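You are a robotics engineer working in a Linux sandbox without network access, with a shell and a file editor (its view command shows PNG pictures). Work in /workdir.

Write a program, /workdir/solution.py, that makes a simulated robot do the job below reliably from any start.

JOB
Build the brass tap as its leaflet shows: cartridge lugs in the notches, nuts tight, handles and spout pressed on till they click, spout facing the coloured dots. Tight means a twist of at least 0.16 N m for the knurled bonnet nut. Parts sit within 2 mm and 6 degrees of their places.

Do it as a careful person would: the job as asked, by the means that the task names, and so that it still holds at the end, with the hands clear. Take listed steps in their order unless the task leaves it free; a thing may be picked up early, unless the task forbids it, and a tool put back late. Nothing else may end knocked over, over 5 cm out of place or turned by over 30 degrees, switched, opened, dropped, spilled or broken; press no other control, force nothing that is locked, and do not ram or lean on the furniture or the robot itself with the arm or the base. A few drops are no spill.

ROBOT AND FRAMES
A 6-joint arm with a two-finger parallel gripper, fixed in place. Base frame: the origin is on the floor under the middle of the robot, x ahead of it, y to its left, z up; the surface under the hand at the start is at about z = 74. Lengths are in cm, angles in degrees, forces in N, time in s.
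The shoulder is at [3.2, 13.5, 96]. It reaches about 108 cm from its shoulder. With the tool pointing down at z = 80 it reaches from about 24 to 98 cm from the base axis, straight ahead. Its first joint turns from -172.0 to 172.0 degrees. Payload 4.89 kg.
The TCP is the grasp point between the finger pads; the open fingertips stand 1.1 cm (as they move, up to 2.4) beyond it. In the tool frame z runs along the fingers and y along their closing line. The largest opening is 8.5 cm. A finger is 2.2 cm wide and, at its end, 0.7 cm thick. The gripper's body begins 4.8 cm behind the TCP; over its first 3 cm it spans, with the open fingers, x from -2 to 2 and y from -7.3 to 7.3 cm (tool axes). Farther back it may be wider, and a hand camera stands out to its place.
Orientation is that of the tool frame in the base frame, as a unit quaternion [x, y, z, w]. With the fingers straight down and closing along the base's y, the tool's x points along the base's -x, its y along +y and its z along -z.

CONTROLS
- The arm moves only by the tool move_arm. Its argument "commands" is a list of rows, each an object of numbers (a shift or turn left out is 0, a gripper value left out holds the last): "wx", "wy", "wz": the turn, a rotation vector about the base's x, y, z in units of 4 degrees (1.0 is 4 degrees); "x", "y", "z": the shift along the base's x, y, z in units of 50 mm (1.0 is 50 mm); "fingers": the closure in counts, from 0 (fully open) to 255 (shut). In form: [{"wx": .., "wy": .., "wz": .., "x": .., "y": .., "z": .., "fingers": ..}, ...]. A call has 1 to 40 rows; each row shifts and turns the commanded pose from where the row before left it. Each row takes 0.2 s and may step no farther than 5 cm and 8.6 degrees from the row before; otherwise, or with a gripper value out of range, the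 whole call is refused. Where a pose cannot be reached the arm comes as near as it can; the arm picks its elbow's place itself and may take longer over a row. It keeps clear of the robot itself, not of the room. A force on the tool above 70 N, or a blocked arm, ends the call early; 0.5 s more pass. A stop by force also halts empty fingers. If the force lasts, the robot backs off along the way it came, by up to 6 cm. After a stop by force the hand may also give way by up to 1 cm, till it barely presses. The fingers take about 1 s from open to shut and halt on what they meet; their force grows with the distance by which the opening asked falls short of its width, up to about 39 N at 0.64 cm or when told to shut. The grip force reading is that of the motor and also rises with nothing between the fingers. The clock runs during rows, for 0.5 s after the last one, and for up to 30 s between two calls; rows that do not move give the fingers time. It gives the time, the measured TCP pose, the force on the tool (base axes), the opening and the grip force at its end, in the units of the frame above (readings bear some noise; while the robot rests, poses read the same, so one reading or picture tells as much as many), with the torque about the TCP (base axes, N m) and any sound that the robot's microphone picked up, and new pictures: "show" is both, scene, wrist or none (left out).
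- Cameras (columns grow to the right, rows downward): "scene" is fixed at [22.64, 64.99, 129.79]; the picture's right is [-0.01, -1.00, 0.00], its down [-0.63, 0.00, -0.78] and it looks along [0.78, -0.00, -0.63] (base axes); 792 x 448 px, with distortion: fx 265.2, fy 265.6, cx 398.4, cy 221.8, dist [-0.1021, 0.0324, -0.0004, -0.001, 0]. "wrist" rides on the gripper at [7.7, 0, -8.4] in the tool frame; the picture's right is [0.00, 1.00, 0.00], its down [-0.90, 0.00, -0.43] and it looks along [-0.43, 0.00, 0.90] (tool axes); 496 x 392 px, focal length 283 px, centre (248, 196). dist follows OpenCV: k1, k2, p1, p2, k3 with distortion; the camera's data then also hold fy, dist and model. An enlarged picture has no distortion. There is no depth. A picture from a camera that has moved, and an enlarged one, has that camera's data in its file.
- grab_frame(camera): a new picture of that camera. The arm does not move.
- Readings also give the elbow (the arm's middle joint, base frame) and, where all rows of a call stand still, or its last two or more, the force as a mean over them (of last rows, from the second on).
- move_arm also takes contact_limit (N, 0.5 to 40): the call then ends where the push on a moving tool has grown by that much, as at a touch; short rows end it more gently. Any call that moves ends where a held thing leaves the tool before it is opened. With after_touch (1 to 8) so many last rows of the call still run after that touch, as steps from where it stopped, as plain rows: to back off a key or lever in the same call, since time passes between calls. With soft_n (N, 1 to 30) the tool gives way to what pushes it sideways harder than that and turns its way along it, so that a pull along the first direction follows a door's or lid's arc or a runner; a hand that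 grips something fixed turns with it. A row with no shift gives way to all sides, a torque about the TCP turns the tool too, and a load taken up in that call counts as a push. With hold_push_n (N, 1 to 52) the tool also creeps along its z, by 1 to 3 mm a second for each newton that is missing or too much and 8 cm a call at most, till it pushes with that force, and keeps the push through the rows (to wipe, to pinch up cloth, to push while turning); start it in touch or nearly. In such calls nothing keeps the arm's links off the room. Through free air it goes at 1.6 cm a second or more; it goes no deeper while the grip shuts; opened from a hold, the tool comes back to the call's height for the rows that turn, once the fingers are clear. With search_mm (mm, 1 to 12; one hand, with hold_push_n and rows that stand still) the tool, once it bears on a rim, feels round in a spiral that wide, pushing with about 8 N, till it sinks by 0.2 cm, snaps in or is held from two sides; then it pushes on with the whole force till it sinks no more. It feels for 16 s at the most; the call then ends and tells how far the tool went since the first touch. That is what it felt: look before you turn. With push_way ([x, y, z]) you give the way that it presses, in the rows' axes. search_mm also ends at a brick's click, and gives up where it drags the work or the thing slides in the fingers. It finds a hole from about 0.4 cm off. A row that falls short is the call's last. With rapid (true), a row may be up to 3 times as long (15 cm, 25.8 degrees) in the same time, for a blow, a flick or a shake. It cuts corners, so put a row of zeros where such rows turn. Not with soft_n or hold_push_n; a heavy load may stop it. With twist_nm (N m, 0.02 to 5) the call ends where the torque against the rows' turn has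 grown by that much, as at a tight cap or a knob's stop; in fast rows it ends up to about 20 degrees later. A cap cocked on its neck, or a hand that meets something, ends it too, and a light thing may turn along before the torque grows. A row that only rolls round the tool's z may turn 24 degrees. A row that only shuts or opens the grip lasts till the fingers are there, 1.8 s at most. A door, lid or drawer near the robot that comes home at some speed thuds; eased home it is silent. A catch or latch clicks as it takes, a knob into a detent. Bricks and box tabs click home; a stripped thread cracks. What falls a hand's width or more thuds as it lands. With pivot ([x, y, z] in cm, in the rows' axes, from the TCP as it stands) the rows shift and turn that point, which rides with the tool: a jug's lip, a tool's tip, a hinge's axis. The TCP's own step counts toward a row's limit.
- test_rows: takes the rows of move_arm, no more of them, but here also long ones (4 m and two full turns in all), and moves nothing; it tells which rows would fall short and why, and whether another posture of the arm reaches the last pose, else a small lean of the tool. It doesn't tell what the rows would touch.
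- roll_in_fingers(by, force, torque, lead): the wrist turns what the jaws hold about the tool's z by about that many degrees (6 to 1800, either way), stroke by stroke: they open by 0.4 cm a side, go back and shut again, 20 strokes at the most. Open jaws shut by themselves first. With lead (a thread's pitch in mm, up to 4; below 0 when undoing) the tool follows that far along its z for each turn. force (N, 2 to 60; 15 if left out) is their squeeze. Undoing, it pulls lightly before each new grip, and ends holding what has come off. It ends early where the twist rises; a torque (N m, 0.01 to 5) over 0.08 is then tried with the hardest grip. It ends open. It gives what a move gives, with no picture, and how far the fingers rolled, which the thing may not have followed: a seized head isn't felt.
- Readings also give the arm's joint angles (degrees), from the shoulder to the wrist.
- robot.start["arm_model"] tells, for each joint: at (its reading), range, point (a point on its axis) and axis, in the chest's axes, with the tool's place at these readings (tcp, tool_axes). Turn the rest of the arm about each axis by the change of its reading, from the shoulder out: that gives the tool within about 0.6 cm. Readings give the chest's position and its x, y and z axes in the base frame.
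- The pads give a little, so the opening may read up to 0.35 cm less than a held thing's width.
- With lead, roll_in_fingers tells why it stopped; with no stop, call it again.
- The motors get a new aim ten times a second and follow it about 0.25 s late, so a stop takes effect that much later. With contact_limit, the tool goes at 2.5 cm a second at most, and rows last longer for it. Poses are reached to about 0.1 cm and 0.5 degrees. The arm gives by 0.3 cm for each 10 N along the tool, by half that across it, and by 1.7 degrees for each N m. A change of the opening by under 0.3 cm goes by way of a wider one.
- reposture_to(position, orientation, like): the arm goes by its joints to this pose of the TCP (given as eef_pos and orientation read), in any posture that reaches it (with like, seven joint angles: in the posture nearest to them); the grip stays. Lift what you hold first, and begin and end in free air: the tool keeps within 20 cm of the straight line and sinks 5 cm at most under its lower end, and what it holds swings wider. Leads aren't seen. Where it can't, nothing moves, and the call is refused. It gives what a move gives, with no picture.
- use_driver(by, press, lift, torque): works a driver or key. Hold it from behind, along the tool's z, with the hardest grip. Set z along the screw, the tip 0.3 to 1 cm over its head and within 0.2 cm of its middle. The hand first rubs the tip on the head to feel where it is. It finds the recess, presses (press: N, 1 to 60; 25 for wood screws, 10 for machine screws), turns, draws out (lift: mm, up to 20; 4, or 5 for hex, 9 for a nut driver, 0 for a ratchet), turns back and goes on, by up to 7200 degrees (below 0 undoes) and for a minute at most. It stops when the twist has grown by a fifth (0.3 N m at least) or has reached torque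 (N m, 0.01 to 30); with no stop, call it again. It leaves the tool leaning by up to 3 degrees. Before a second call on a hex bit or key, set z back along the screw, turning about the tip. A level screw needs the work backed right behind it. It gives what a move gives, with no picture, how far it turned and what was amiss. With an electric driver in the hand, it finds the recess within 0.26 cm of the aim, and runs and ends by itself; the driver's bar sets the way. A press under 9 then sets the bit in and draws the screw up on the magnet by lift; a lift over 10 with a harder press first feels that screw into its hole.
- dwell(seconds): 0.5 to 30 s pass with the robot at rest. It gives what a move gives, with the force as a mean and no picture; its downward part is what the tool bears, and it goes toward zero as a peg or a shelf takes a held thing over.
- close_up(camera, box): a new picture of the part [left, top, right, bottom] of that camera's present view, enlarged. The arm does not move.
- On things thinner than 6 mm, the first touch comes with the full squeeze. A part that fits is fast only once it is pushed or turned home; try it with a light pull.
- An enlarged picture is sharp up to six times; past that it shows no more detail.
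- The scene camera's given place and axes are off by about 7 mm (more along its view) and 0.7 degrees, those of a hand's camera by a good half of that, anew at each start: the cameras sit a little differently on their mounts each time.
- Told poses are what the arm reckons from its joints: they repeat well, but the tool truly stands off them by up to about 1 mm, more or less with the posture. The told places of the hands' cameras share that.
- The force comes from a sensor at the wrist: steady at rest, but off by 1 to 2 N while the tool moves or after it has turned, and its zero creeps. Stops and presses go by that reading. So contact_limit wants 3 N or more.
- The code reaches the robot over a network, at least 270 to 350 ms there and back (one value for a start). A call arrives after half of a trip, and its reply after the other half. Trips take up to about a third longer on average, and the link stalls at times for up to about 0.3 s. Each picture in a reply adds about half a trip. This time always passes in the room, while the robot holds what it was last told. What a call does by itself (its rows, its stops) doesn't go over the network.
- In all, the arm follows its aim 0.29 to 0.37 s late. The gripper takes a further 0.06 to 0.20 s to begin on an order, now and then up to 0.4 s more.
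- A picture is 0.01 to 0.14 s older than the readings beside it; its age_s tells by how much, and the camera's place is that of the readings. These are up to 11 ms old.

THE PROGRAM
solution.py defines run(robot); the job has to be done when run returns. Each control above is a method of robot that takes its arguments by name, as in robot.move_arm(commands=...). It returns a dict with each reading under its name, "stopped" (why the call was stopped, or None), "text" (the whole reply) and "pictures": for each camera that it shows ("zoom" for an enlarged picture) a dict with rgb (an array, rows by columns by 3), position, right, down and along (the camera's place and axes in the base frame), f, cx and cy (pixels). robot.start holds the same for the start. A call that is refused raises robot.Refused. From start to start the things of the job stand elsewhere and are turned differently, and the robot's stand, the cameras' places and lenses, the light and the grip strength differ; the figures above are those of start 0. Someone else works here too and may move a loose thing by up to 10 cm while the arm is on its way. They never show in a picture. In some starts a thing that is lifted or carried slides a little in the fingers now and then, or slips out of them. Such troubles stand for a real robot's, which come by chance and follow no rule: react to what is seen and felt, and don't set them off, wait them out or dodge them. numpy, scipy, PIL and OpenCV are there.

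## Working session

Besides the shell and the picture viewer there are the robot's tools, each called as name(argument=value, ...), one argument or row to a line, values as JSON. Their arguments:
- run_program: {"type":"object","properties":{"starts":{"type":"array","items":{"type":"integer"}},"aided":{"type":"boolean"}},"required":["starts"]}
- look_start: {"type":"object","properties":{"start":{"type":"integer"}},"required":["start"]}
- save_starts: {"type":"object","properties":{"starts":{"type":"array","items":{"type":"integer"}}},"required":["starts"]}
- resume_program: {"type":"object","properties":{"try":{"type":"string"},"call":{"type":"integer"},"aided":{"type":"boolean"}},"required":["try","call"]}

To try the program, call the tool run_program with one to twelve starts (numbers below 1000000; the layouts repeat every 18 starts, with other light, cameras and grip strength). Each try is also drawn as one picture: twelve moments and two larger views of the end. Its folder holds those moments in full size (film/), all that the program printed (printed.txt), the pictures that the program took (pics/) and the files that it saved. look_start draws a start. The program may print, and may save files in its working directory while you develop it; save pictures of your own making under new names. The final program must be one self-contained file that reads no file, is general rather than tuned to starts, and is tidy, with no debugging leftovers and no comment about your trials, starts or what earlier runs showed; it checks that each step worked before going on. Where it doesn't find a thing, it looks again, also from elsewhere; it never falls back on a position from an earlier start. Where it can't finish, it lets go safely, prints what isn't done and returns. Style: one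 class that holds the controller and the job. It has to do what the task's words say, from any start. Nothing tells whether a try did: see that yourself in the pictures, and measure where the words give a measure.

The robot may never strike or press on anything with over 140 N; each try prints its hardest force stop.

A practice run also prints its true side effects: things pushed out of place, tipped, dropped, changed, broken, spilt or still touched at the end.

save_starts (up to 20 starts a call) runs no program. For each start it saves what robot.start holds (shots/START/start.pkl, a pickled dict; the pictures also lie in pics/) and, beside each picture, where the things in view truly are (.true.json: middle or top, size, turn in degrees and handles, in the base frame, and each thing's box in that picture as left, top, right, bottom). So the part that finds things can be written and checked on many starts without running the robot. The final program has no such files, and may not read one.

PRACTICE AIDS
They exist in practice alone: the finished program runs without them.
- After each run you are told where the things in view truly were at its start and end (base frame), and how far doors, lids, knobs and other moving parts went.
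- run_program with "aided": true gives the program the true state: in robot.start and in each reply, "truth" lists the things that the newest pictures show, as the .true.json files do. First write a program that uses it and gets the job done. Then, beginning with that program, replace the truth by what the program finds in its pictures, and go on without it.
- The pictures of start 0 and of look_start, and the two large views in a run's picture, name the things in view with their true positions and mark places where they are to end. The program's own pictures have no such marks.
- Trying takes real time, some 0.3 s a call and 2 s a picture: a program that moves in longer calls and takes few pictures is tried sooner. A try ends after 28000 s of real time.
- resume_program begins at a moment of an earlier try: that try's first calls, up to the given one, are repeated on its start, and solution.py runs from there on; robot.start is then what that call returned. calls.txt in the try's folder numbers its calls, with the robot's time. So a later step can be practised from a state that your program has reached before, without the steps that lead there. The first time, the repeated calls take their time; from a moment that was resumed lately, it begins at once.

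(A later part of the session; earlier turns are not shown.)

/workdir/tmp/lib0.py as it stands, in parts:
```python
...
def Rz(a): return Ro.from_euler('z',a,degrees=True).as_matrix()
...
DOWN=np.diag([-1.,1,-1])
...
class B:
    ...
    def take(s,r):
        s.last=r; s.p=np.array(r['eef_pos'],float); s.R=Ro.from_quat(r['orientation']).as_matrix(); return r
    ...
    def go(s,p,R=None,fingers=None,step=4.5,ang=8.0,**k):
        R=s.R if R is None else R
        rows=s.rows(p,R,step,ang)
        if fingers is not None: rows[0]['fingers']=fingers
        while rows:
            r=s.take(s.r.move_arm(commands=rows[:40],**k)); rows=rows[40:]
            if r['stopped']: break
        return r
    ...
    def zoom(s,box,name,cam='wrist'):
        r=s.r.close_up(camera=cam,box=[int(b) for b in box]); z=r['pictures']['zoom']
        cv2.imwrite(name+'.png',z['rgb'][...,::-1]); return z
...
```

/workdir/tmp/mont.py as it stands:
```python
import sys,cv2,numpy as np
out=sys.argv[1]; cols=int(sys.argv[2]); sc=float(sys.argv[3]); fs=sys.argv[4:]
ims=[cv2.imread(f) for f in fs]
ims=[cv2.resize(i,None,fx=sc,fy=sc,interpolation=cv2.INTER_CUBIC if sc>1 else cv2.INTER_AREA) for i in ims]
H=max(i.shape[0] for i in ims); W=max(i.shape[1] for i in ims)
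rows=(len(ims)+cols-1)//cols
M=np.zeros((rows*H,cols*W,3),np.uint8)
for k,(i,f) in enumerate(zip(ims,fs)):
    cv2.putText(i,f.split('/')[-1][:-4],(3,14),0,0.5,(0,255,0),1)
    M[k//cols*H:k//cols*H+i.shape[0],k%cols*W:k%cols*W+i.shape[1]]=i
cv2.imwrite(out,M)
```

View /workdir/tmp/a.png

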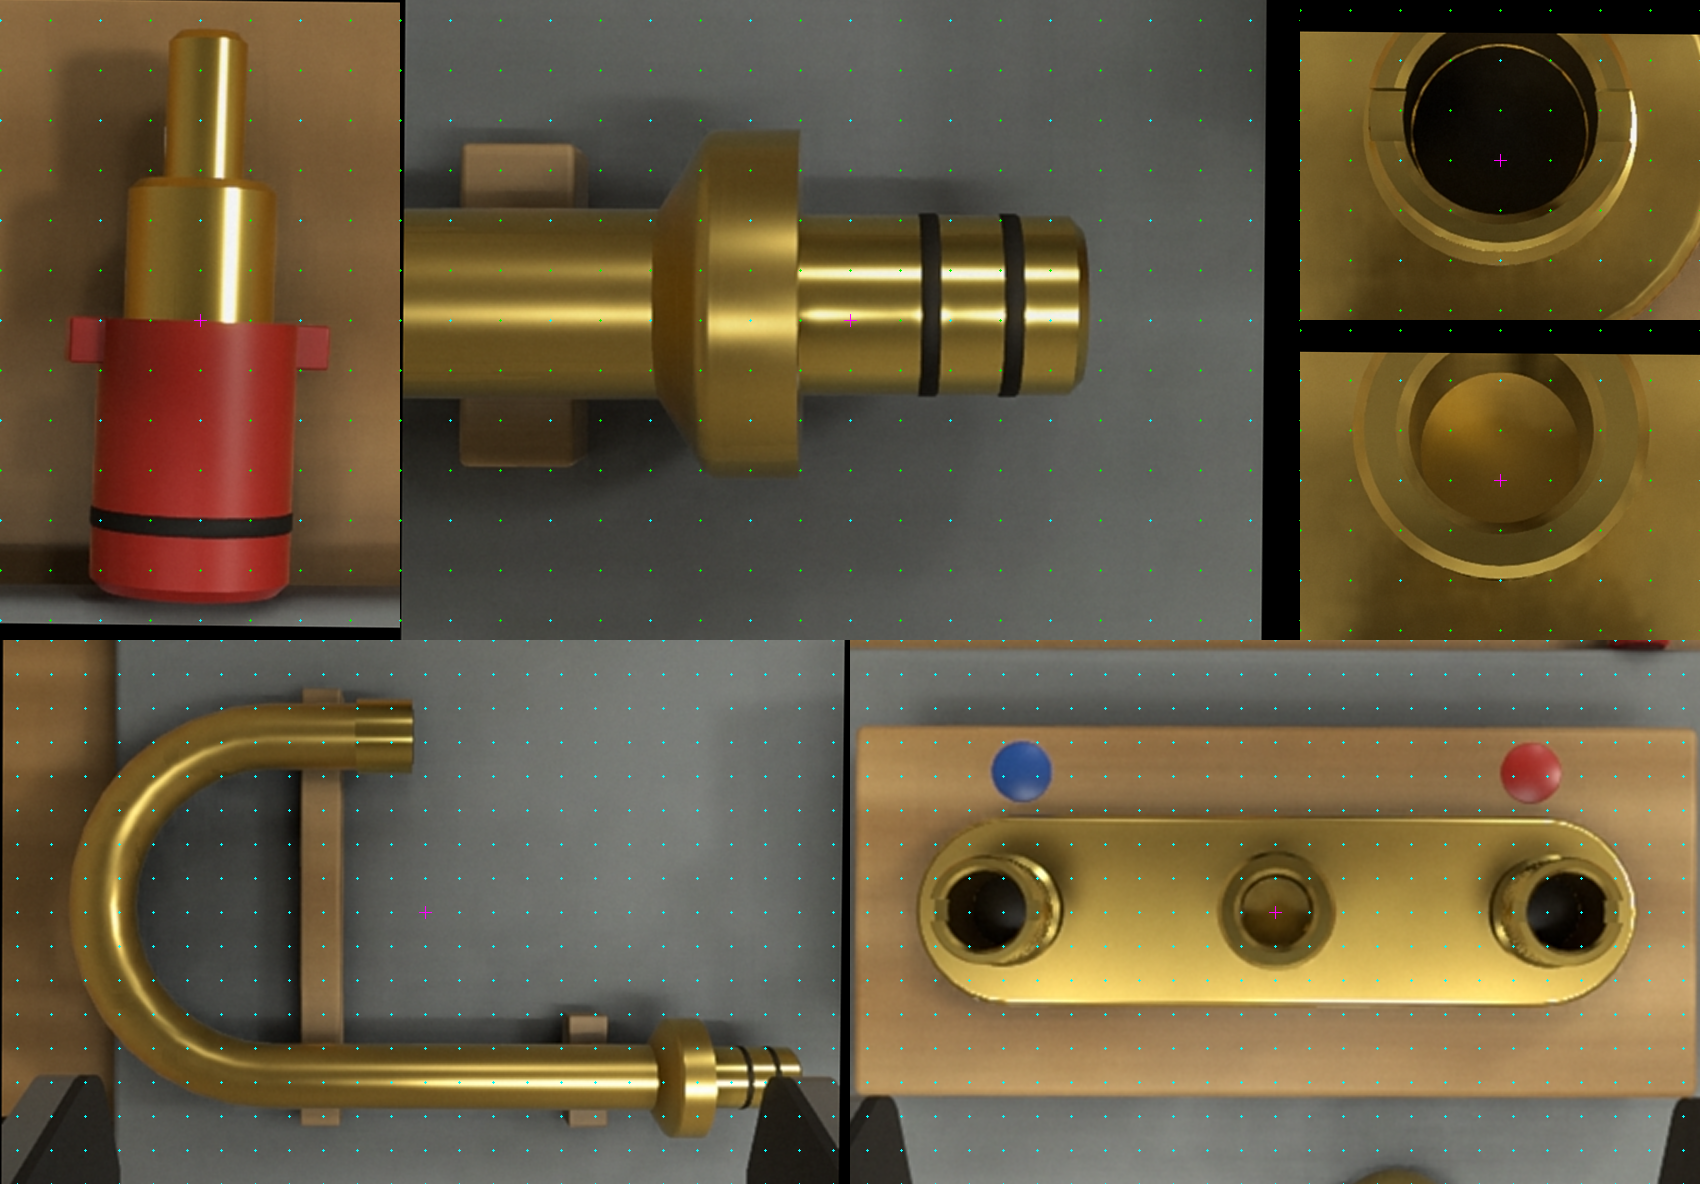

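```bash
cd /workdir
cat >> tmp/lib0.py <<'E'
    def show(s,tag,r=None):
        r=r or s.last
        extra=[l for l in r['text'].split('\n') if not any(l.startswith(k) for k in ('time_s','eef_pos','orientation','ft_force','torque:','width','grasp_force','joint','elbow','chest','pictures','stops so'))]
        print(tag,r['time_s'],r['eef_pos'],np.round(Ro.from_matrix(s.R@DOWN.T).as_rotvec(degrees=True),1),'F',r['ft_force'],'T',r['torque'],'w',r['width'],r['grasp_force'],extra)
    def grip(s,w,n=1):
        return s.take(s.r.move_arm(commands=[dict(fingers=int(np.clip(round((8.52-w)*30),0,255)))]*n))
    def over(s,p,R,z=95):
        if s.p[2]<z-1: s.go([s.p[0],s.p[1],z])
        s.go([p[0],p[1],z],R); s.go([p[0],p[1],p[2]+.5],R); return s.go(p,R)
    def hand(s,name): return s.zoom([138,150,358,324],name)
E
cat tmp/lib0.py > solution.py; cat >> solution.py <<'E'
def run(robot):
    b=B(robot)
    R=Rz(66)@DOWN
    b.grip(4.0)
    b.over([65.4,45.9,84],R); b.hand('a_pre')
    b.go([65.4,45.9,75.2+2.9+2.42],R); b.grip(0); b.show('grip')
    b.go([65.4,45.9,92],R); b.hand('b_held'); b.show('lift')
    R=Rz(90)@DOWN
    b.over([56.9,4.0,90.3],R); b.hand('c_hover'); b.show('hover')
    for i in range(14):
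        r=b.take(robot.move_arm(commands=[dict(z=-0.06)],contact_limit=12)); b.show('down')
        if r['stopped']: break
    b.hand('d_in')
    r=b.take(robot.move_arm(commands=[{}]*10,hold_push_n=15,search_mm=2)); b.show('search'); b.hand('e_in')
    b.grip(4); b.show('open'); b.go(b.p+[0,0,5]); b.hand('f_after')
    r=robot.grab_frame(camera='wrist'); print([t for t in r['truth'] if 'blue valve' in t['name']])
E
```

```text
(no output)
```

run_program(
  starts=[13],
  aided=true,
)

```text
start 13: the program ran to its end; ended at 48 s after 35 calls; force stops 0; side effects: none; picture: runs/009_start13/film.png
truly, at the start (base frame, cm): red valve cartridge middle [45.1, 24.0, 75.0], turned -92.0 degrees; blue valve cartridge middle [65.4, 45.9, 78.0], turned 66.0 degrees; spout collar middle [67.9, 15.6, 76.2], turned 145.0 degrees; knurled bonnet nut middle [70.2, 33.9, 76.0], turned -12.0 degrees; red tap handle middle [53.7, 35.8, 76.7], turned -10.0 degrees; knurled bonnet nut middle [53.1, 43.8, 76.0], turned -38.0 degrees; blue tap handle middle [80.1, 41.6, 75.5], turned 164.0 degrees; brass spout middle [58.7, -15.5, 77.3], turned 98.0 degrees; tap body middle [56.9, 11.5, 79.7], turned -90.0 degrees; grey parts board middle [62.9, 11.5, 75.2], turned -90.0 degrees; tap leaflet middle [89.9, 13.0, 87.3], turned -88.0 degrees
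truly, at the end (base frame, cm): red valve cartridge middle [45.1, 24.0, 75.0], turned -92.0 degrees; blue valve cartridge middle [56.9, 3.9, 84.2], turned 85.0 degrees; spout collar middle [67.9, 15.6, 76.2], turned 145.0 degrees; knurled bonnet nut middle [70.2, 33.9, 76.0], turned -12.0 degrees; red tap handle middle [53.7, 35.8, 76.7], turned -10.0 degrees; knurled bonnet nut middle [53.1, 43.8, 76.0], turned -38.0 degrees; blue tap handle middle [80.1, 41.6, 75.5], turned 164.0 degrees; brass spout middle [58.7, -15.5, 77.3], turned 98.0 degrees; tap body middle [56.9, 11.5, 79.7], turned -90.0 degrees; grey parts board middle [62.9, 11.5, 75.2], turned -90.0 degrees; tap leaflet middle [89.9, 13.0, 87.3], turned -88.0 degrees
grip 11.1 [65.38, 45.89, 80.5] [ 0.4  0.1 66.2] F [-0.7, -1.1, -1.0] T [0.16, -0.14, -0.05] w 1.52 27.8 ['mean force: [-0.9, -1.29, -0.91]']
lift 12.6 [65.38, 45.9, 91.94] [-0.2 -0.2 66.2] F [-0.8, -0.9, -1.7] T [0.16, -0.12, -0.04] w 1.52 27.6 []
hover 19.5 [56.92, 4.0, 90.23] [ 0.   0.  90.2] F [-0.5, -1.4, -1.6] T [0.21, -0.11, -0.04] w 1.48 28.0 []
down 21.2 [56.92, 3.99, 89.98] [ 0.   0.  90.2] F [0.0, -0.3, -0.4] T [0.05, 0.01, 0.01] w 1.48 27.2 []
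down 22.3 [56.95, 3.99, 89.63] [ 0.   0.  90.2] F [-0.5, -0.5, -0.3] T [0.07, -0.07, -0.01] w 1.48 27.9 []
down 23.5 [56.91, 4.0, 89.39] [ 0.   0.  90.2] F [0.9, 0.1, 0.3] T [-0.02, 0.12, -0.02] w 1.48 27.6 []
down 24.6 [56.94, 4.01, 89.05] [ 0.   0.  90.2] F [-0.6, 0.0, -1.2] T [-0.02, -0.08, 0.01] w 1.48 27.8 []
down 25.8 [56.95, 3.99, 88.78] [ 0.   0.  90.2] F [-0.3, -0.7, -0.3] T [0.1, -0.03, -0.01] w 1.48 27.6 []
down 26.9 [56.93, 4.0, 88.46] [ 0.1  0.1 90.2] F [-0.1, 0.2, 0.6] T [-0.09, 0.05, 0.01] w 1.48 27.9 []
down 28.1 [56.9, 4.0, 88.19] [ 0.   0.  90.2] F [-0.7, -0.2, -1.1] T [0.01, -0.09, 0.01] w 1.48 27.6 []
down 29.2 [56.92, 4.0, 87.86] [ 0.   0.  90.2] F [0.4, -0.2, 0.2] T [0.01, 0.04, -0.01] w 1.48 27.8 []
down 30.4 [56.92, 4.0, 87.55] [ 0.   0.  90.2] F [-0.1, 0.0, -0.4] T [-0.01, -0.01, 0.01] w 1.48 28.3 []
down 31.5 [56.9, 4.01, 87.25] [ 0.   0.  90.2] F [-0.4, 0.1, -0.2] T [-0.03, -0.06, 0.01] w 1.48 27.7 []
down 32.6 [56.91, 4.01, 86.97] [ 0.   0.  90.2] F [-0.2, 0.0, -0.2] T [0.02, -0.04, 0.02] w 1.48 28.3 []
down 33.8 [56.88, 4.02, 86.72] [ 0.   0.  90.2] F [0.2, -0.6, 2.3] T [0.08, 0.1, -0.01] w 1.48 28.0 []
down 34.9 [56.89, 4.02, 86.72] [ 0.   0.  90.2] F [-1.7, 0.2, 8.1] T [0.03, 0.0, 0.0] w 1.48 27.5 []
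down 36.1 [56.9, 4.02, 86.72] [-0.1 -0.1 90.2] F [-2.8, 0.2, 15.3] T [0.07, 0.12, 0.01] w 1.48 26.8 []
search 43.2 [56.91, 3.78, 86.64] [ 1.  -1.5 91.5] F [-0.2, 0.4, -0.2] T [-0.01, -0.1, 0.01] w 1.48 27.3 ['mean force: [-0.92, 0.9, 7.9]', 'the tool went since the first touch: [-0.02, -0.21, -0.08]', 'stopped in row 10: it sank and bears again, or is held from two sides; the commanded pose is now the measured one']
open 45.2 [56.91, 3.78, 86.65] [ 0.9 -1.5 91.5] F [-0.5, 0.2, -0.8] T [-0.02, -0.09, -0.02] w 3.95 0.0 ['mean force: [-0.67, 0.35, -0.71]']
[{'name': 'blue valve cartridge', 'centre': [56.9, 3.9, 84.2], 'size': [2.6, 2.0, 5.6], 'yaw': 85.0, 'tilt': 3, 'foot_top_z': [81.3, 87.1]}]
```

```bash
cd /workdir; python3 tmp/mont.py tmp/a.png 3 1 runs/009*/[a-f]_*.png; cat runs/009*/printed.txt | head -8
```

```text
grip 11.1 [65.38, 45.89, 80.5] [ 0.4  0.1 66.2] F [-0.7, -1.1, -1.0] T [0.16, -0.14, -0.05] w 1.52 27.8 ['mean force: [-0.9, -1.29, -0.91]']
lift 12.6 [65.38, 45.9, 91.94] [-0.2 -0.2 66.2] F [-0.8, -0.9, -1.7] T [0.16, -0.12, -0.04] w 1.52 27.6 []
hover 19.5 [56.92, 4.0, 90.23] [ 0.   0.  90.2] F [-0.5, -1.4, -1.6] T [0.21, -0.11, -0.04] w 1.48 28.0 []
down 21.2 [56.92, 3.99, 89.98] [ 0.   0.  90.2] F [0.0, -0.3, -0.4] T [0.05, 0.01, 0.01] w 1.48 27.2 []
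down 22.3 [56.95, 3.99, 89.63] [ 0.   0.  90.2] F [-0.5, -0.5, -0.3] T [0.07, -0.07, -0.01] w 1.48 27.9 []
down 23.5 [56.91, 4.0, 89.39] [ 0.   0.  90.2] F [0.9, 0.1, 0.3] T [-0.02, 0.12, -0.02] w 1.48 27.6 []
down 24.6 [56.94, 4.01, 89.05] [ 0.   0.  90.2] F [-0.6, 0.0, -1.2] T [-0.02, -0.08, 0.01] w 1.48 27.8 []
down 25.8 [56.95, 3.99, 88.78] [ 0.   0.  90.2] F [-0.3, -0.7, -0.3] T [0.1, -0.03, -0.01] w 1.48 27.6 []
```

View /workdir/tmp/a.png

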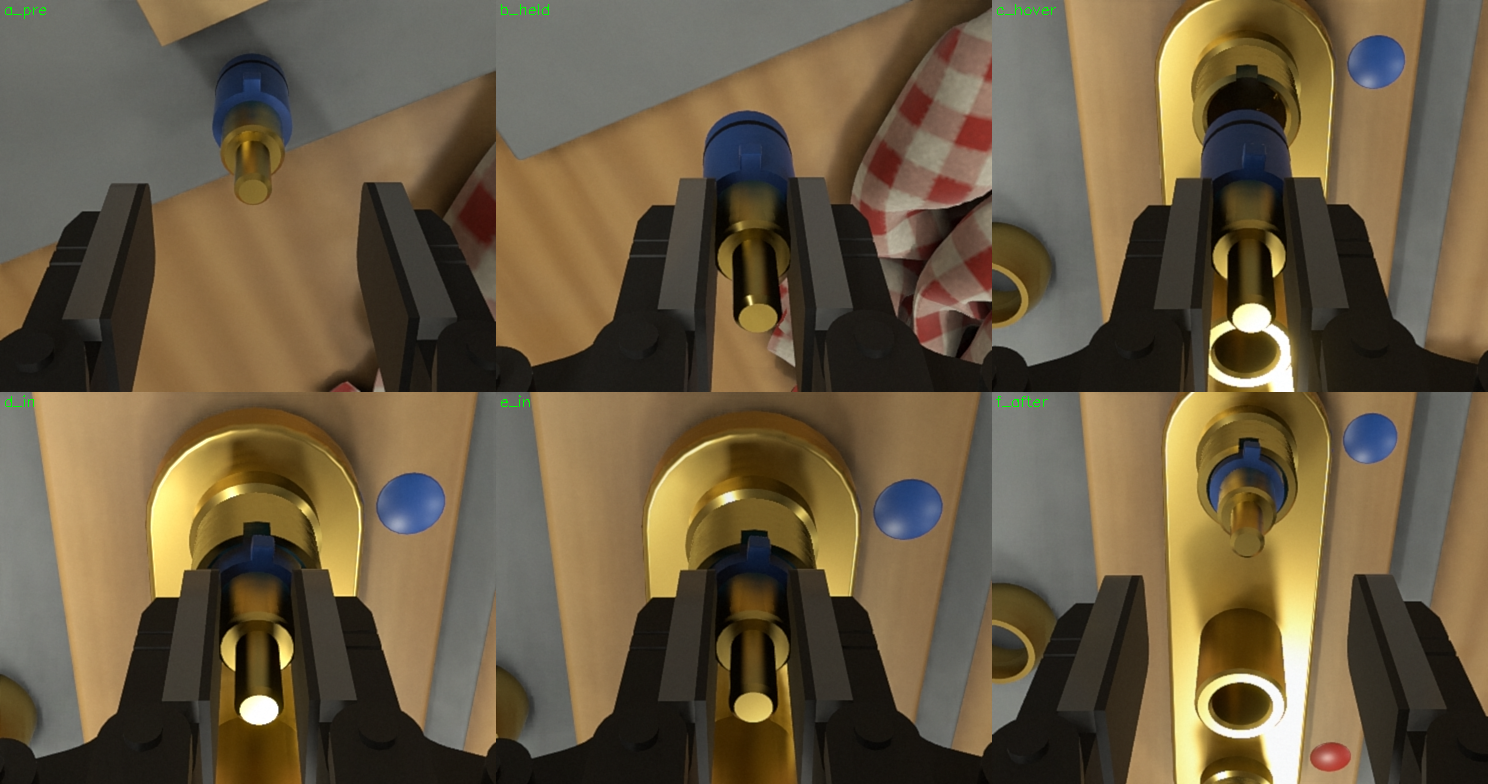

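```bash
cd /workdir; cat tmp/lib0.py > solution.py; cat >> solution.py <<'E'
def run(robot):
    b=B(robot)
    def tr(k):
        r=robot.grab_frame(camera='wrist'); print('   ',[(t['centre'],t['yaw'],t['tilt'],t['foot_top_z']) for t in r['truth'] if k in t['name']])
    def down(n,lim,st=0.06):
        for i in range(n):
            r=b.take(robot.move_arm(commands=[dict(z=-st)],contact_limit=lim)); print('   dn',r['eef_pos'],r['ft_force'],[l for l in r['text'].split('\n') if 'sound' in l or 'click' in l or 'hear' in l])
            if r['stopped'] or r['ft_force'][2]>lim: break
    R=Rz(66)@DOWN
    b.grip(4.0)
    b.over([65.4,45.9,80.52],R); b.grip(0)
    R=Rz(90)@DOWN
    b.over([56.9,4.0,90.3],R)
    b.go([56.9,4,86],R,step=.25,contact_limit=4); b.show('touch')
    b.take(robot.move_arm(commands=[dict(z=-0.04)])); b.show('load')
    for i in range(6):
        b.take(robot.move_arm(commands=[dict(wz=0.6)])); b.show('tw')
        if b.last['ft_force'][2]<2: break
    down(5,12); b.hand('a_in')
    b.grip(3); b.go(b.p+[0,0,5]); b.hand('b_after'); tr('blue valve')
    b.grip(5.5); R=Rz(0)@DOWN
    b.over([70.2,33.9,75.2+0.25+2.32],R); b.grip(0); b.show('nut')
    b.over([56.9,4.0,89.6],R); b.hand('c_nut')
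    b.go([56.9,4,84.5],R,step=.25,contact_limit=4); b.show('touch'); b.hand('d_nut'); tr('nut')
    b.take(robot.roll_in_fingers(by=900,force=20,torque=0.25,lead=1.5)); b.show('roll'); b.hand('e_nut'); tr('nut')
    b.take(robot.roll_in_fingers(by=900,force=20,torque=0.25,lead=1.5)); b.show('roll'); b.hand('f_nut'); tr('nut')
E
```

```text
(no output)
```

run_program(
  starts=[13],
  aided=true,
)

```text
start 13: the program ran to its end; ended at 63 s after 43 calls; force stops 0; side effects: tap cold valve is still touched; picture: runs/010_start13/film.png
truly, at the start (base frame, cm): red valve cartridge middle [45.1, 24.0, 75.0], turned -92.0 degrees; blue valve cartridge middle [65.4, 45.9, 78.0], turned 66.0 degrees; spout collar middle [67.9, 15.6, 76.2], turned 145.0 degrees; knurled bonnet nut middle [70.2, 33.9, 76.0], turned -12.0 degrees; red tap handle middle [53.7, 35.8, 76.7], turned -10.0 degrees; knurled bonnet nut middle [53.1, 43.8, 76.0], turned -38.0 degrees; blue tap handle middle [80.1, 41.6, 75.5], turned 164.0 degrees; brass spout middle [58.7, -15.5, 77.3], turned 98.0 degrees; tap body middle [56.9, 11.5, 79.7], turned -90.0 degrees; grey parts board middle [62.9, 11.5, 75.2], turned -90.0 degrees; tap leaflet middle [89.9, 13.0, 87.3], turned -88.0 degrees
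truly, at the end (base frame, cm): red valve cartridge middle [45.1, 24.0, 75.0], turned -92.0 degrees; blue valve cartridge middle [56.9, 4.0, 83.9], turned 94.0 degrees; spout collar middle [67.9, 15.6, 76.2], turned 145.0 degrees; knurled bonnet nut middle [70.0, 34.5, 77.0], turned 73.0 degrees; red tap handle middle [53.7, 35.8, 76.7], turned -10.0 degrees; knurled bonnet nut middle [53.1, 43.8, 76.0], turned -38.0 degrees; blue tap handle middle [80.1, 41.6, 75.5], turned 164.0 degrees; brass spout middle [58.7, -15.5, 77.3], turned 98.0 degrees; tap body middle [56.9, 11.5, 79.7], turned -90.0 degrees; grey parts board middle [62.9, 11.5, 75.2], turned -90.0 degrees; tap leaflet middle [89.9, 13.0, 87.3], turned -88.0 degrees
touch 21.1 [56.88, 4.05, 86.42] [-0.3 -0.1 90. ] F [-0.5, -0.4, 0.1] T [0.06, -0.07, 0.01] w 1.48 28.0 ["stopped in row 18: the force on the tool changed by as much as was asked; the commanded pose now lies on the row's line, as far along as the tool got"]
load 22.2 [56.88, 4.05, 86.41] [-0.3 -0.1 90. ] F [-0.9, 0.0, 4.9] T [0.04, 0.05, 0.02] w 1.48 27.8 []
tw 23.4 [56.9, 4.06, 86.41] [-0.3 -0.1 92.3] F [-0.1, 0.0, 5.5] T [0.06, 0.13, -0.01] w 1.48 27.6 []
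tw 24.5 [56.9, 4.06, 86.4] [-0.3 -0.1 94.8] F [-0.9, 0.2, 4.5] T [-0.02, 0.03, -0.12] w 1.48 27.3 []
tw 25.7 [56.9, 4.04, 86.38] [-0.3 -0.1 96.9] F [-0.8, -0.5, 3.9] T [0.07, 0.02, -0.14] w 1.48 27.6 []
tw 26.8 [56.9, 4.04, 86.37] [-0.3 -0.1 99.4] F [-0.6, 0.1, 5.6] T [0.0, 0.07, -0.13] w 1.48 27.8 []
tw 28.0 [56.9, 4.04, 86.37] [-3.000e-01 -1.000e-01  1.018e+02] F [-0.8, -0.5, 1.6] T [0.07, -0.03, -0.13] w 1.48 28.3 []
   dn [56.88, 4.01, 86.35] [-2.2, 0.3, 10.3] []
   dn [56.88, 4.01, 86.34] [-3.7, 0.5, 17.8] []
    [([56.9, 4.0, 83.9], 94.0, 0, [81.1, 86.7])]
nut 46.4 [70.16, 33.85, 77.82] [-0.2 -0.3  0.3] F [0.4, 1.2, 2.2] T [-0.28, 0.1, 0.07] w 3.59 27.7 ['mean force: [0.31, 1.12, 2.41]']
touch 55.3 [56.96, 4.04, 89.08] [-0.3 -0.1  0.3] F [0.2, -0.4, 0.0] T [0.06, 0.01, -0.02] w 0.0 22.3 ["stopped in row 5: the force on the tool changed by as much as was asked; the commanded pose now lies on the row's line, as far along as the tool got"]
    [([70.0, 34.5, 77.0], 73.0, 90, [74.8, 79.2]), ([53.1, 43.8, 76.0], -38.0, 0, [75.2, 76.8])]
roll 58.7 [56.96, 4.04, 89.08] [-0.3 -0.1  0.3] F [0.2, -0.3, -0.1] T [0.06, 0.02, -0.01] w 0.0 22.4 ['mean force: [0.16, -0.4, -0.11]', 'fingers rolled: 0.0', 'strokes: 0', 'stopped: the jaws are shut, and hold nothing']
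    [([70.0, 34.5, 77.0], 73.0, 90, [74.8, 79.2]), ([53.1, 43.8, 76.0], -38.0, 0, [75.2, 76.8])]
roll 62.1 [56.96, 4.04, 89.08] [-0.3 -0.1  0.3] F [0.5, -0.2, -0.2] T [0.05, 0.08, -0.01] w 0.0 22.6 ['mean force: [0.17, -0.41, -0.26]', 'fingers rolled: 0.0', 'strokes: 0', 'stopped: the jaws are shut, and hold nothing']
    [([70.0, 34.5, 77.0], 73.0, 90, [74.8, 79.2]), ([53.1, 43.8, 76.0], -38.0, 0, [75.2, 76.8])]
```

```bash
cd /workdir; python3 tmp/mont.py tmp/a.png 3 0.8 runs/010*/[a-f]_*.png; cat runs/010*/printed.txt | head -9; cat runs/010*/calls.txt | tail -22
```

```text
touch 21.1 [56.88, 4.05, 86.42] [-0.3 -0.1 90. ] F [-0.5, -0.4, 0.1] T [0.06, -0.07, 0.01] w 1.48 28.0 ["stopped in row 18: the force on the tool changed by as much as was asked; the commanded pose now lies on the row's line, as far along as the tool got"]
load 22.2 [56.88, 4.05, 86.41] [-0.3 -0.1 90. ] F [-0.9, 0.0, 4.9] T [0.04, 0.05, 0.02] w 1.48 27.8 []
tw 23.4 [56.9, 4.06, 86.41] [-0.3 -0.1 92.3] F [-0.1, 0.0, 5.5] T [0.06, 0.13, -0.01] w 1.48 27.6 []
tw 24.5 [56.9, 4.06, 86.4] [-0.3 -0.1 94.8] F [-0.9, 0.2, 4.5] T [-0.02, 0.03, -0.12] w 1.48 27.3 []
tw 25.7 [56.9, 4.04, 86.38] [-0.3 -0.1 96.9] F [-0.8, -0.5, 3.9] T [0.07, 0.02, -0.14] w 1.48 27.6 []
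tw 26.8 [56.9, 4.04, 86.37] [-0.3 -0.1 99.4] F [-0.6, 0.1, 5.6] T [0.0, 0.07, -0.13] w 1.48 27.8 []
tw 28.0 [56.9, 4.04, 86.37] [-3.000e-01 -1.000e-01  1.018e+02] F [-0.8, -0.5, 1.6] T [0.07, -0.03, -0.13] w 1.48 28.3 []
   dn [56.88, 4.01, 86.35] [-2.2, 0.3, 10.3] []
   dn [56.88, 4.01, 86.34] [-3.7, 0.5, 17.8] []
22 34.9 s close_up
23 35.3 s grab_frame
24 37.0 s move_arm
25 38.2 s move_arm
26 41.7 s move_arm
27 43.5 s move_arm
28 44.6 s move_arm
29 46.4 s move_arm
30 48.1 s move_arm
31 49.3 s move_arm
32 51.9 s move_arm
33 53.0 s move_arm
34 53.3 s close_up
35 55.3 s move_arm
36 55.6 s close_up
37 56.1 s grab_frame
38 58.7 s roll_in_fingers
39 59.0 s close_up
40 59.5 s grab_frame
41 62.1 s roll_in_fingers
42 62.4 s close_up
43 62.9 s grab_frame
```

View /workdir/tmp/a.png

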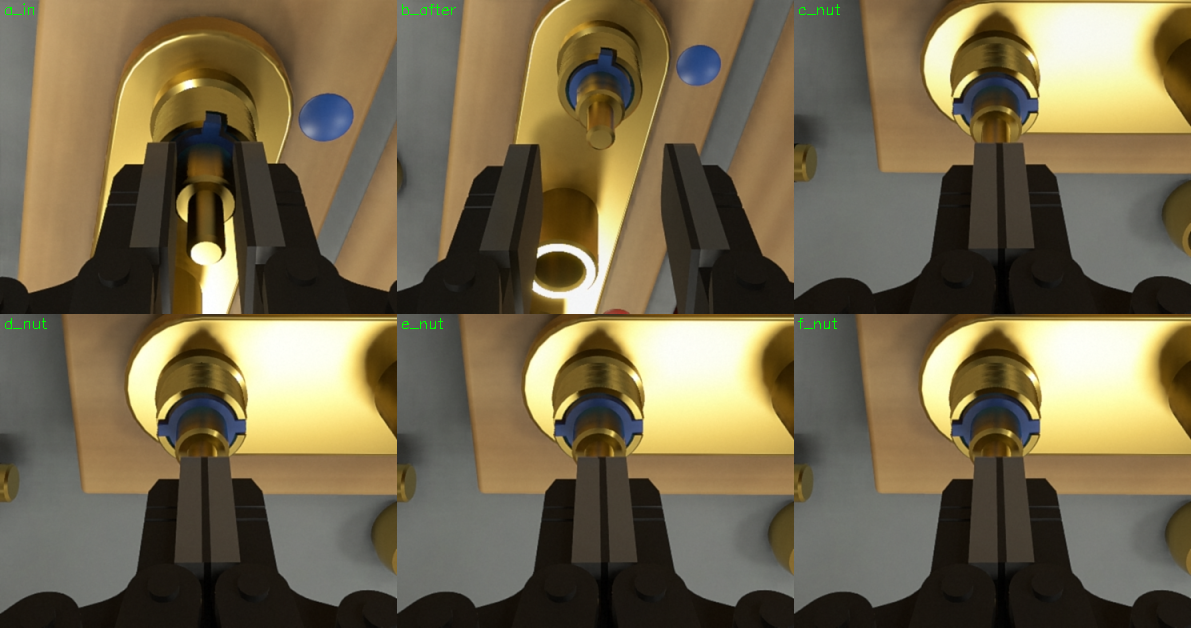

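```bash
cd /workdir; cat tmp/lib0.py > solution.py; cat >> solution.py <<'E'
def run(robot):
    b=B(robot)
    def tr(k):
        r=robot.grab_frame(camera='wrist'); print('   ',[(t['centre'],t['yaw'],t['tilt'],t['foot_top_z']) for t in r['truth'] if k in t['name']])
    b.show('s'); b.hand('a_'); tr('nut')
    b.grip(0); b.show('g'); b.hand('b_'); tr('nut')
    b.go(b.p+[0,0,0.5]); b.show('up'); b.hand('c_'); tr('nut')
    b.go(b.p+[0,0,2]); b.show('up'); b.hand('d_'); tr('nut')
    b.go(b.p+[0,0,12]); b.show('up'); b.hand('e_'); tr('nut')
    b.go(b.p+[-13,-29,3]); b.show('up'); b.hand('f_'); tr('nut')
E
```

```text
(no output)
```

resume_program(
  try="010_start13",
  call=28,
  aided=true,
)

```text
start 13: the program ran to its end; ended at 58 s after 17 calls; force stops 0; side effects: none; picture: runs/011_start13/film.png
truly, at the start (base frame, cm): red valve cartridge middle [45.1, 24.0, 75.0], turned -92.0 degrees; blue valve cartridge middle [65.4, 45.9, 78.0], turned 66.0 degrees; spout collar middle [67.9, 15.6, 76.2], turned 145.0 degrees; knurled bonnet nut middle [70.2, 33.9, 76.0], turned -12.0 degrees; red tap handle middle [53.7, 35.8, 76.7], turned -10.0 degrees; knurled bonnet nut middle [53.1, 43.8, 76.0], turned -38.0 degrees; blue tap handle middle [80.1, 41.6, 75.5], turned 164.0 degrees; brass spout middle [58.7, -15.5, 77.3], turned 98.0 degrees; tap body middle [56.9, 11.5, 79.7], turned -90.0 degrees; grey parts board middle [62.9, 11.5, 75.2], turned -90.0 degrees; tap leaflet middle [89.9, 13.0, 87.3], turned -88.0 degrees
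truly, at the end (base frame, cm): red valve cartridge middle [45.1, 24.0, 75.0], turned -92.0 degrees; blue valve cartridge middle [56.9, 4.0, 83.9], turned 94.0 degrees; spout collar middle [67.9, 15.6, 76.2], turned 145.0 degrees; knurled bonnet nut middle [78.4, 28.3, 75.8], turned 127.0 degrees; red tap handle middle [53.7, 35.8, 76.7], turned -10.0 degrees; knurled bonnet nut middle [53.1, 43.8, 76.0], turned -38.0 degrees; blue tap handle middle [80.1, 41.6, 75.5], turned 164.0 degrees; brass spout middle [58.7, -15.5, 77.3], turned 98.0 degrees; tap body middle [56.9, 11.5, 79.7], turned -90.0 degrees; grey parts board middle [62.9, 11.5, 75.2], turned -90.0 degrees; tap leaflet middle [89.9, 13.0, 87.3], turned -88.0 degrees
s 44.6 [70.15, 33.88, 77.79] [-0.2 -0.3  0.5] F [0.2, 1.5, 2.3] T [-0.22, 0.07, 0.08] w 5.47 0.1 []
    [([70.2, 33.9, 76.0], -12.0, 0, [75.2, 76.8]), ([53.1, 43.8, 76.0], -38.0, 0, [75.2, 76.8])]
g 47.1 [70.15, 33.88, 77.8] [-0.2 -0.3  0.5] F [0.2, 0.7, 2.3] T [-0.19, 0.09, 0.08] w 3.59 28.0 ['mean force: [0.21, 1.0, 2.35]']
    [([70.2, 33.9, 76.0], -12.0, 0, [75.2, 76.8]), ([53.1, 43.8, 76.0], -38.0, 0, [75.2, 76.8])]
up 49.2 [70.19, 33.89, 78.28] [-0.2 -0.3  0.5] F [0.8, 2.0, 1.4] T [-0.29, 0.17, 0.09] w 3.59 28.5 []
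    [([70.2, 33.9, 76.5], -12.0, 0, [75.7, 77.3]), ([53.1, 43.8, 76.0], -38.0, 0, [75.2, 76.8])]
up 51.3 [70.18, 33.87, 80.32] [-0.2 -0.3  0.5] F [0.6, 1.0, 1.1] T [-0.15, 0.13, 0.08] w 3.59 27.8 []
    [([70.2, 33.9, 78.5], -12.0, 0, [77.7, 79.3]), ([53.1, 43.8, 76.0], -38.0, 0, [75.2, 76.8])]
up 53.8 [70.19, 33.89, 92.29] [-0.2 -0.2  0.5] F [0.9, 1.5, 1.9] T [-0.23, 0.17, 0.06] w 3.59 26.9 []
    [([70.2, 33.9, 90.5], -12.0, 0, [89.7, 91.3]), ([53.1, 43.8, 76.0], -38.0, 0, [75.2, 76.8])]
up 56.9 [61.25, 13.99, 94.29] [ 0.  -0.3  0.3] F [0.0, 0.1, 2.5] T [-0.08, 0.04, 0.05] w 0.0 22.1 ['heard: thud', 'stopped in row 8: the held thing left the tool; the commanded pose is now the measured one']
    [([78.4, 28.3, 75.8], 127.0, 140, [73.6, 78.0]), ([53.1, 43.8, 76.0], -38.0, 0, [75.2, 76.8])]
```

```bash
cd /workdir; python3 tmp/mont.py tmp/a.png 3 0.8 runs/011*/[a-f]_*.png
```

```text
(no output)
```

View /workdir/tmp/a.png

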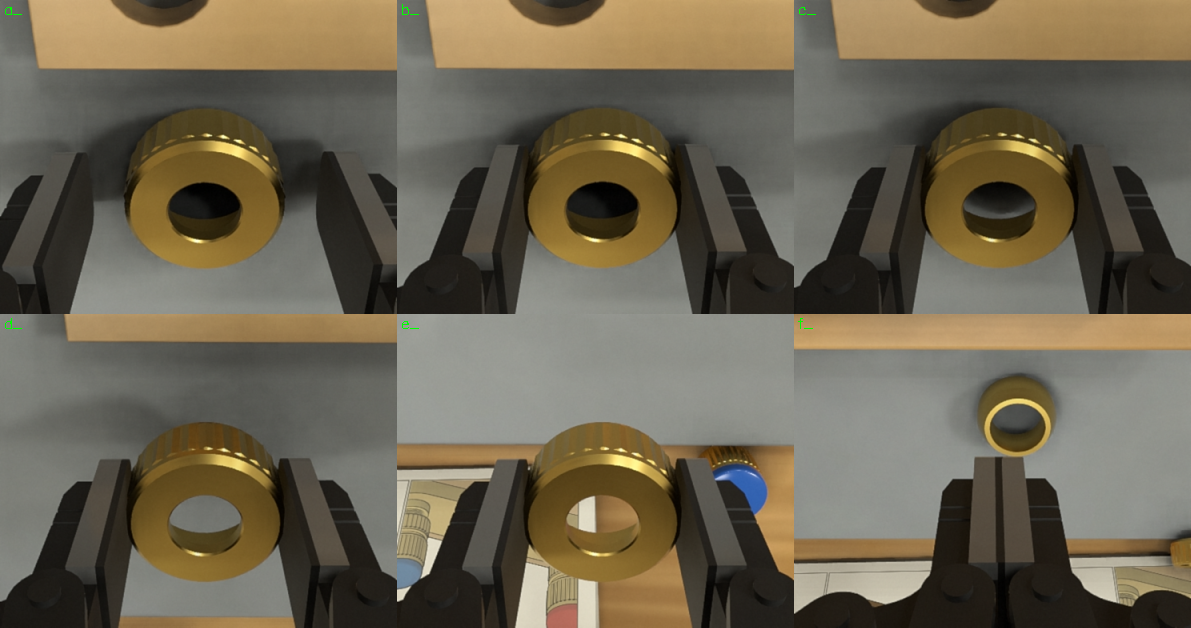

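```bash
cd /workdir; cat tmp/lib0.py > solution.py; cat >> solution.py <<'E'
def run(robot):
    b=B(robot)
    def tr(k):
        r=robot.grab_frame(camera='wrist'); print('   ',[(t['centre'],t['yaw'],t['tilt'],t['foot_top_z']) for t in r['truth'] if k in t['name']][0])
    b.grip(0); b.show('g')
    b.go(b.p+[0,0,3],step=1); b.show('up')
    for i in range(8):
        b.go(b.p+[0,-2,0],step=0.7); b.show('side'); tr('nut')
        if b.last['width']<1: break
E
```

```text
(no output)
```

resume_program(
  try="010_start13",
  call=28,
  aided=true,
)

```text
start 13: the program ran to its end; ended at 64 s after 18 calls; force stops 0; side effects: tap nut0 is still touched; picture: runs/012_start13/film.png
truly, at the start (base frame, cm): red valve cartridge middle [45.1, 24.0, 75.0], turned -92.0 degrees; blue valve cartridge middle [65.4, 45.9, 78.0], turned 66.0 degrees; spout collar middle [67.9, 15.6, 76.2], turned 145.0 degrees; knurled bonnet nut middle [70.2, 33.9, 76.0], turned -12.0 degrees; red tap handle middle [53.7, 35.8, 76.7], turned -10.0 degrees; knurled bonnet nut middle [53.1, 43.8, 76.0], turned -38.0 degrees; blue tap handle middle [80.1, 41.6, 75.5], turned 164.0 degrees; brass spout middle [58.7, -15.5, 77.3], turned 98.0 degrees; tap body middle [56.9, 11.5, 79.7], turned -90.0 degrees; grey parts board middle [62.9, 11.5, 75.2], turned -90.0 degrees; tap leaflet middle [89.9, 13.0, 87.3], turned -88.0 degrees
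truly, at the end (base frame, cm): red valve cartridge middle [45.1, 24.0, 75.0], turned -92.0 degrees; blue valve cartridge middle [56.9, 4.0, 83.9], turned 94.0 degrees; spout collar middle [67.9, 15.6, 76.2], turned 145.0 degrees; knurled bonnet nut middle [70.2, 17.9, 79.0], turned -12.0 degrees; red tap handle middle [53.7, 35.8, 76.7], turned -10.0 degrees; knurled bonnet nut middle [53.1, 43.8, 76.0], turned -38.0 degrees; blue tap handle middle [80.1, 41.6, 75.5], turned 164.0 degrees; brass spout middle [58.7, -15.5, 77.3], turned 98.0 degrees; grey parts board middle [62.9, 11.5, 75.2], turned -90.0 degrees; tap body middle [56.9, 11.5, 79.7], turned -90.0 degrees; tap leaflet middle [89.9, 13.0, 87.3], turned -88.0 degrees
g 46.4 [70.15, 33.88, 77.8] [-0.2 -0.3  0.5] F [0.4, 1.2, 2.2] T [-0.28, 0.1, 0.07] w 3.59 27.9 ['mean force: [0.31, 1.12, 2.41]']
up 47.9 [70.16, 33.89, 80.84] [-0.2 -0.3  0.5] F [0.9, 1.6, 1.1] T [-0.26, 0.18, 0.07] w 3.59 27.8 []
side 49.5 [70.16, 31.9, 80.78] [-0.2 -0.3  0.3] F [1.5, 1.7, 1.2] T [-0.27, 0.26, 0.09] w 3.59 28.2 []
    ([70.2, 32.0, 79.0], -12.0, 0, [78.2, 79.8])
side 51.5 [70.18, 29.93, 80.75] [-0.2 -0.3  0.3] F [0.8, 1.7, 1.1] T [-0.24, 0.15, 0.09] w 3.59 28.0 []
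    ([70.2, 30.0, 79.0], -12.0, 0, [78.2, 79.8])
side 53.5 [70.21, 27.88, 80.81] [-0.2 -0.3  0.3] F [1.0, 1.6, 1.5] T [-0.27, 0.2, 0.06] w 3.59 27.6 []
    ([70.2, 27.9, 79.0], -12.0, 0, [78.2, 79.8])
side 55.5 [70.18, 25.85, 80.82] [-0.2 -0.3  0.3] F [0.6, 1.2, 1.3] T [-0.18, 0.13, 0.07] w 3.59 27.7 []
    ([70.2, 25.9, 79.0], -12.0, 0, [78.2, 79.8])
side 57.5 [70.2, 23.84, 80.84] [-0.2 -0.3  0.3] F [0.7, 0.8, 0.5] T [-0.13, 0.16, 0.08] w 3.59 27.7 []
    ([70.2, 23.9, 79.0], -12.0, 0, [78.2, 79.9])
side 59.6 [70.19, 21.87, 80.75] [-0.2 -0.3  0.3] F [0.7, 2.1, 1.4] T [-0.32, 0.15, 0.06] w 3.59 28.0 []
    ([70.2, 21.9, 79.0], -12.0, 0, [78.2, 79.8])
side 61.6 [70.15, 19.79, 80.84] [-0.2 -0.3  0.3] F [0.2, 1.3, 1.3] T [-0.22, 0.09, 0.08] w 3.59 28.0 []
    ([70.2, 19.9, 79.0], -12.0, 0, [78.2, 79.8])
side 63.6 [70.16, 17.84, 80.79] [-0.2 -0.3  0.3] F [0.6, 1.3, 1.2] T [-0.2, 0.15, 0.07] w 3.59 27.9 []
    ([70.2, 17.9, 79.0], -12.0, 0, [78.2, 79.8])
```

```bash
cd /workdir; cat tmp/lib0.py > solution.py; cat >> solution.py <<'E'
def run(robot):
    b=B(robot)
    def tr(k):
        r=robot.grab_frame(camera='wrist'); print('   ',[(t['centre'],t['yaw'],t['tilt'],t['foot_top_z']) for t in r['truth'] if k in t['name']][0])
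    b.grip(0); b.show('g')
    for p,st in [([70.2,33.9,80.8],1),([70.2,33.9,90],1),([56.9,4,90],1),([70.2,33.9,90],2),([56.9,4,90],3),([70.2,33.9,90],4.5),([56.9,4,90],4.5)]:
        b.go(p,step=st); b.show(f'step {st}'); tr('nut')
        if b.last['width']<1: break
E
```

```text
(no output)
```

resume_program(
  try="010_start13",
  call=28,
  aided=true,
)

```text
start 13: the program ran to its end; ended at 75 s after 15 calls; force stops 0; side effects: tap nut0 is still touched; picture: runs/013_start13/film.png
truly, at the start (base frame, cm): red valve cartridge middle [45.1, 24.0, 75.0], turned -92.0 degrees; blue valve cartridge middle [65.4, 45.9, 78.0], turned 66.0 degrees; spout collar middle [67.9, 15.6, 76.2], turned 145.0 degrees; knurled bonnet nut middle [70.2, 33.9, 76.0], turned -12.0 degrees; red tap handle middle [53.7, 35.8, 76.7], turned -10.0 degrees; knurled bonnet nut middle [53.1, 43.8, 76.0], turned -38.0 degrees; blue tap handle middle [80.1, 41.6, 75.5], turned 164.0 degrees; brass spout middle [58.7, -15.5, 77.3], turned 98.0 degrees; tap body middle [56.9, 11.5, 79.7], turned -90.0 degrees; grey parts board middle [62.9, 11.5, 75.2], turned -90.0 degrees; tap leaflet middle [89.9, 13.0, 87.3], turned -88.0 degrees
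truly, at the end (base frame, cm): red valve cartridge middle [45.1, 24.0, 75.0], turned -92.0 degrees; blue valve cartridge middle [56.9, 4.0, 83.9], turned 94.0 degrees; spout collar middle [67.9, 15.6, 76.2], turned 145.0 degrees; knurled bonnet nut middle [56.9, 4.0, 88.2], turned -3.0 degrees; red tap handle middle [53.7, 35.8, 76.7], turned -10.0 degrees; knurled bonnet nut middle [53.1, 43.8, 76.0], turned -38.0 degrees; blue tap handle middle [80.1, 41.6, 75.5], turned 164.0 degrees; brass spout middle [58.7, -15.5, 77.3], turned 98.0 degrees; tap body middle [56.9, 11.5, 79.7], turned -90.0 degrees; grey parts board middle [62.9, 11.5, 75.2], turned -90.0 degrees; tap leaflet middle [89.9, 13.0, 87.3], turned -88.0 degrees
g 46.4 [70.15, 33.88, 77.8] [-0.2 -0.3  0.5] F [0.4, 1.2, 2.2] T [-0.28, 0.1, 0.07] w 3.59 27.9 ['mean force: [0.31, 1.12, 2.41]']
step 1 48.1 [70.18, 33.89, 80.81] [-0.2 -0.3  0.5] F [0.4, 1.7, 1.1] T [-0.26, 0.1, 0.07] w 3.59 27.8 []
    ([70.2, 33.9, 79.0], -12.0, 0, [78.2, 79.8])
step 1 51.5 [70.19, 33.89, 89.98] [-0.2 -0.3  0.5] F [0.7, 1.3, 0.7] T [-0.2, 0.13, 0.07] w 3.59 27.4 []
    ([70.2, 33.9, 88.2], -12.0, 0, [87.4, 89.0])
step 1 59.6 [57.04, 3.85, 89.96] [-0.3 -0.2  0.5] F [0.9, 1.8, 2.1] T [-0.27, 0.19, 0.07] w 3.55 28.0 []
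    ([57.1, 3.9, 88.2], -8.0, 0, [87.4, 89.0])
step 2 64.4 [70.13, 33.98, 90.02] [-0.3 -0.3  0.5] F [0.0, 1.4, 0.8] T [-0.23, 0.02, 0.06] w 3.55 27.6 []
    ([70.1, 34.0, 88.2], -8.0, 0, [87.4, 89.0])
step 3 68.0 [56.91, 3.89, 90.01] [-0.3 -0.3  0.5] F [1.1, 1.7, 2.0] T [-0.26, 0.21, 0.09] w 3.55 27.7 []
    ([57.0, 4.0, 88.2], -8.0, 0, [87.4, 89.0])
step 4.5 71.2 [70.15, 33.97, 90.0] [-0.2 -0.3  0.5] F [0.6, 0.7, 1.4] T [-0.12, 0.13, 0.09] w 3.55 27.7 []
    ([70.2, 34.0, 88.2], -8.0, 0, [87.4, 89.0])
step 4.5 74.2 [56.86, 3.92, 89.97] [-0.3 -0.3  0.5] F [0.8, 1.3, 0.7] T [-0.21, 0.19, 0.08] w 3.51 28.0 []
    ([56.9, 4.0, 88.2], -3.0, 0, [87.4, 89.0])
```

```bash
cd /workdir
tail -3 runs/013*/calls.txt; cat tmp/lib0.py > solution.py; cat >> solution.py <<'E'
def run(robot):
    b=B(robot)
    def tr(k):
        r=robot.grab_frame(camera='wrist'); print('   ',[(t['centre'],t['yaw'],t['tilt'],t['foot_top_z']) for t in r['truth'] if k in t['name']])
    b.go([56.9,4,89.4],DOWN); b.show('h')
    b.go([56.9,4,84.5],DOWN,step=.25,contact_limit=4); b.show('touch'); b.hand('a_nut'); tr('nut')
    b.take(robot.roll_in_fingers(by=360,force=20,torque=0.25,lead=1.5)); b.show('roll'); b.hand('b_nut'); tr('nut')
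    b.take(robot.roll_in_fingers(by=1800,force=20,torque=0.25,lead=1.5)); b.show('roll'); b.hand('c_nut'); tr('nut')
    b.take(robot.roll_in_fingers(by=900,force=20,torque=0.25,lead=1.5)); b.show('roll'); b.hand('d_nut'); tr('nut')
E
```

```text
41 71.5 s grab_frame
42 74.2 s move_arm
43 74.5 s grab_frame
```

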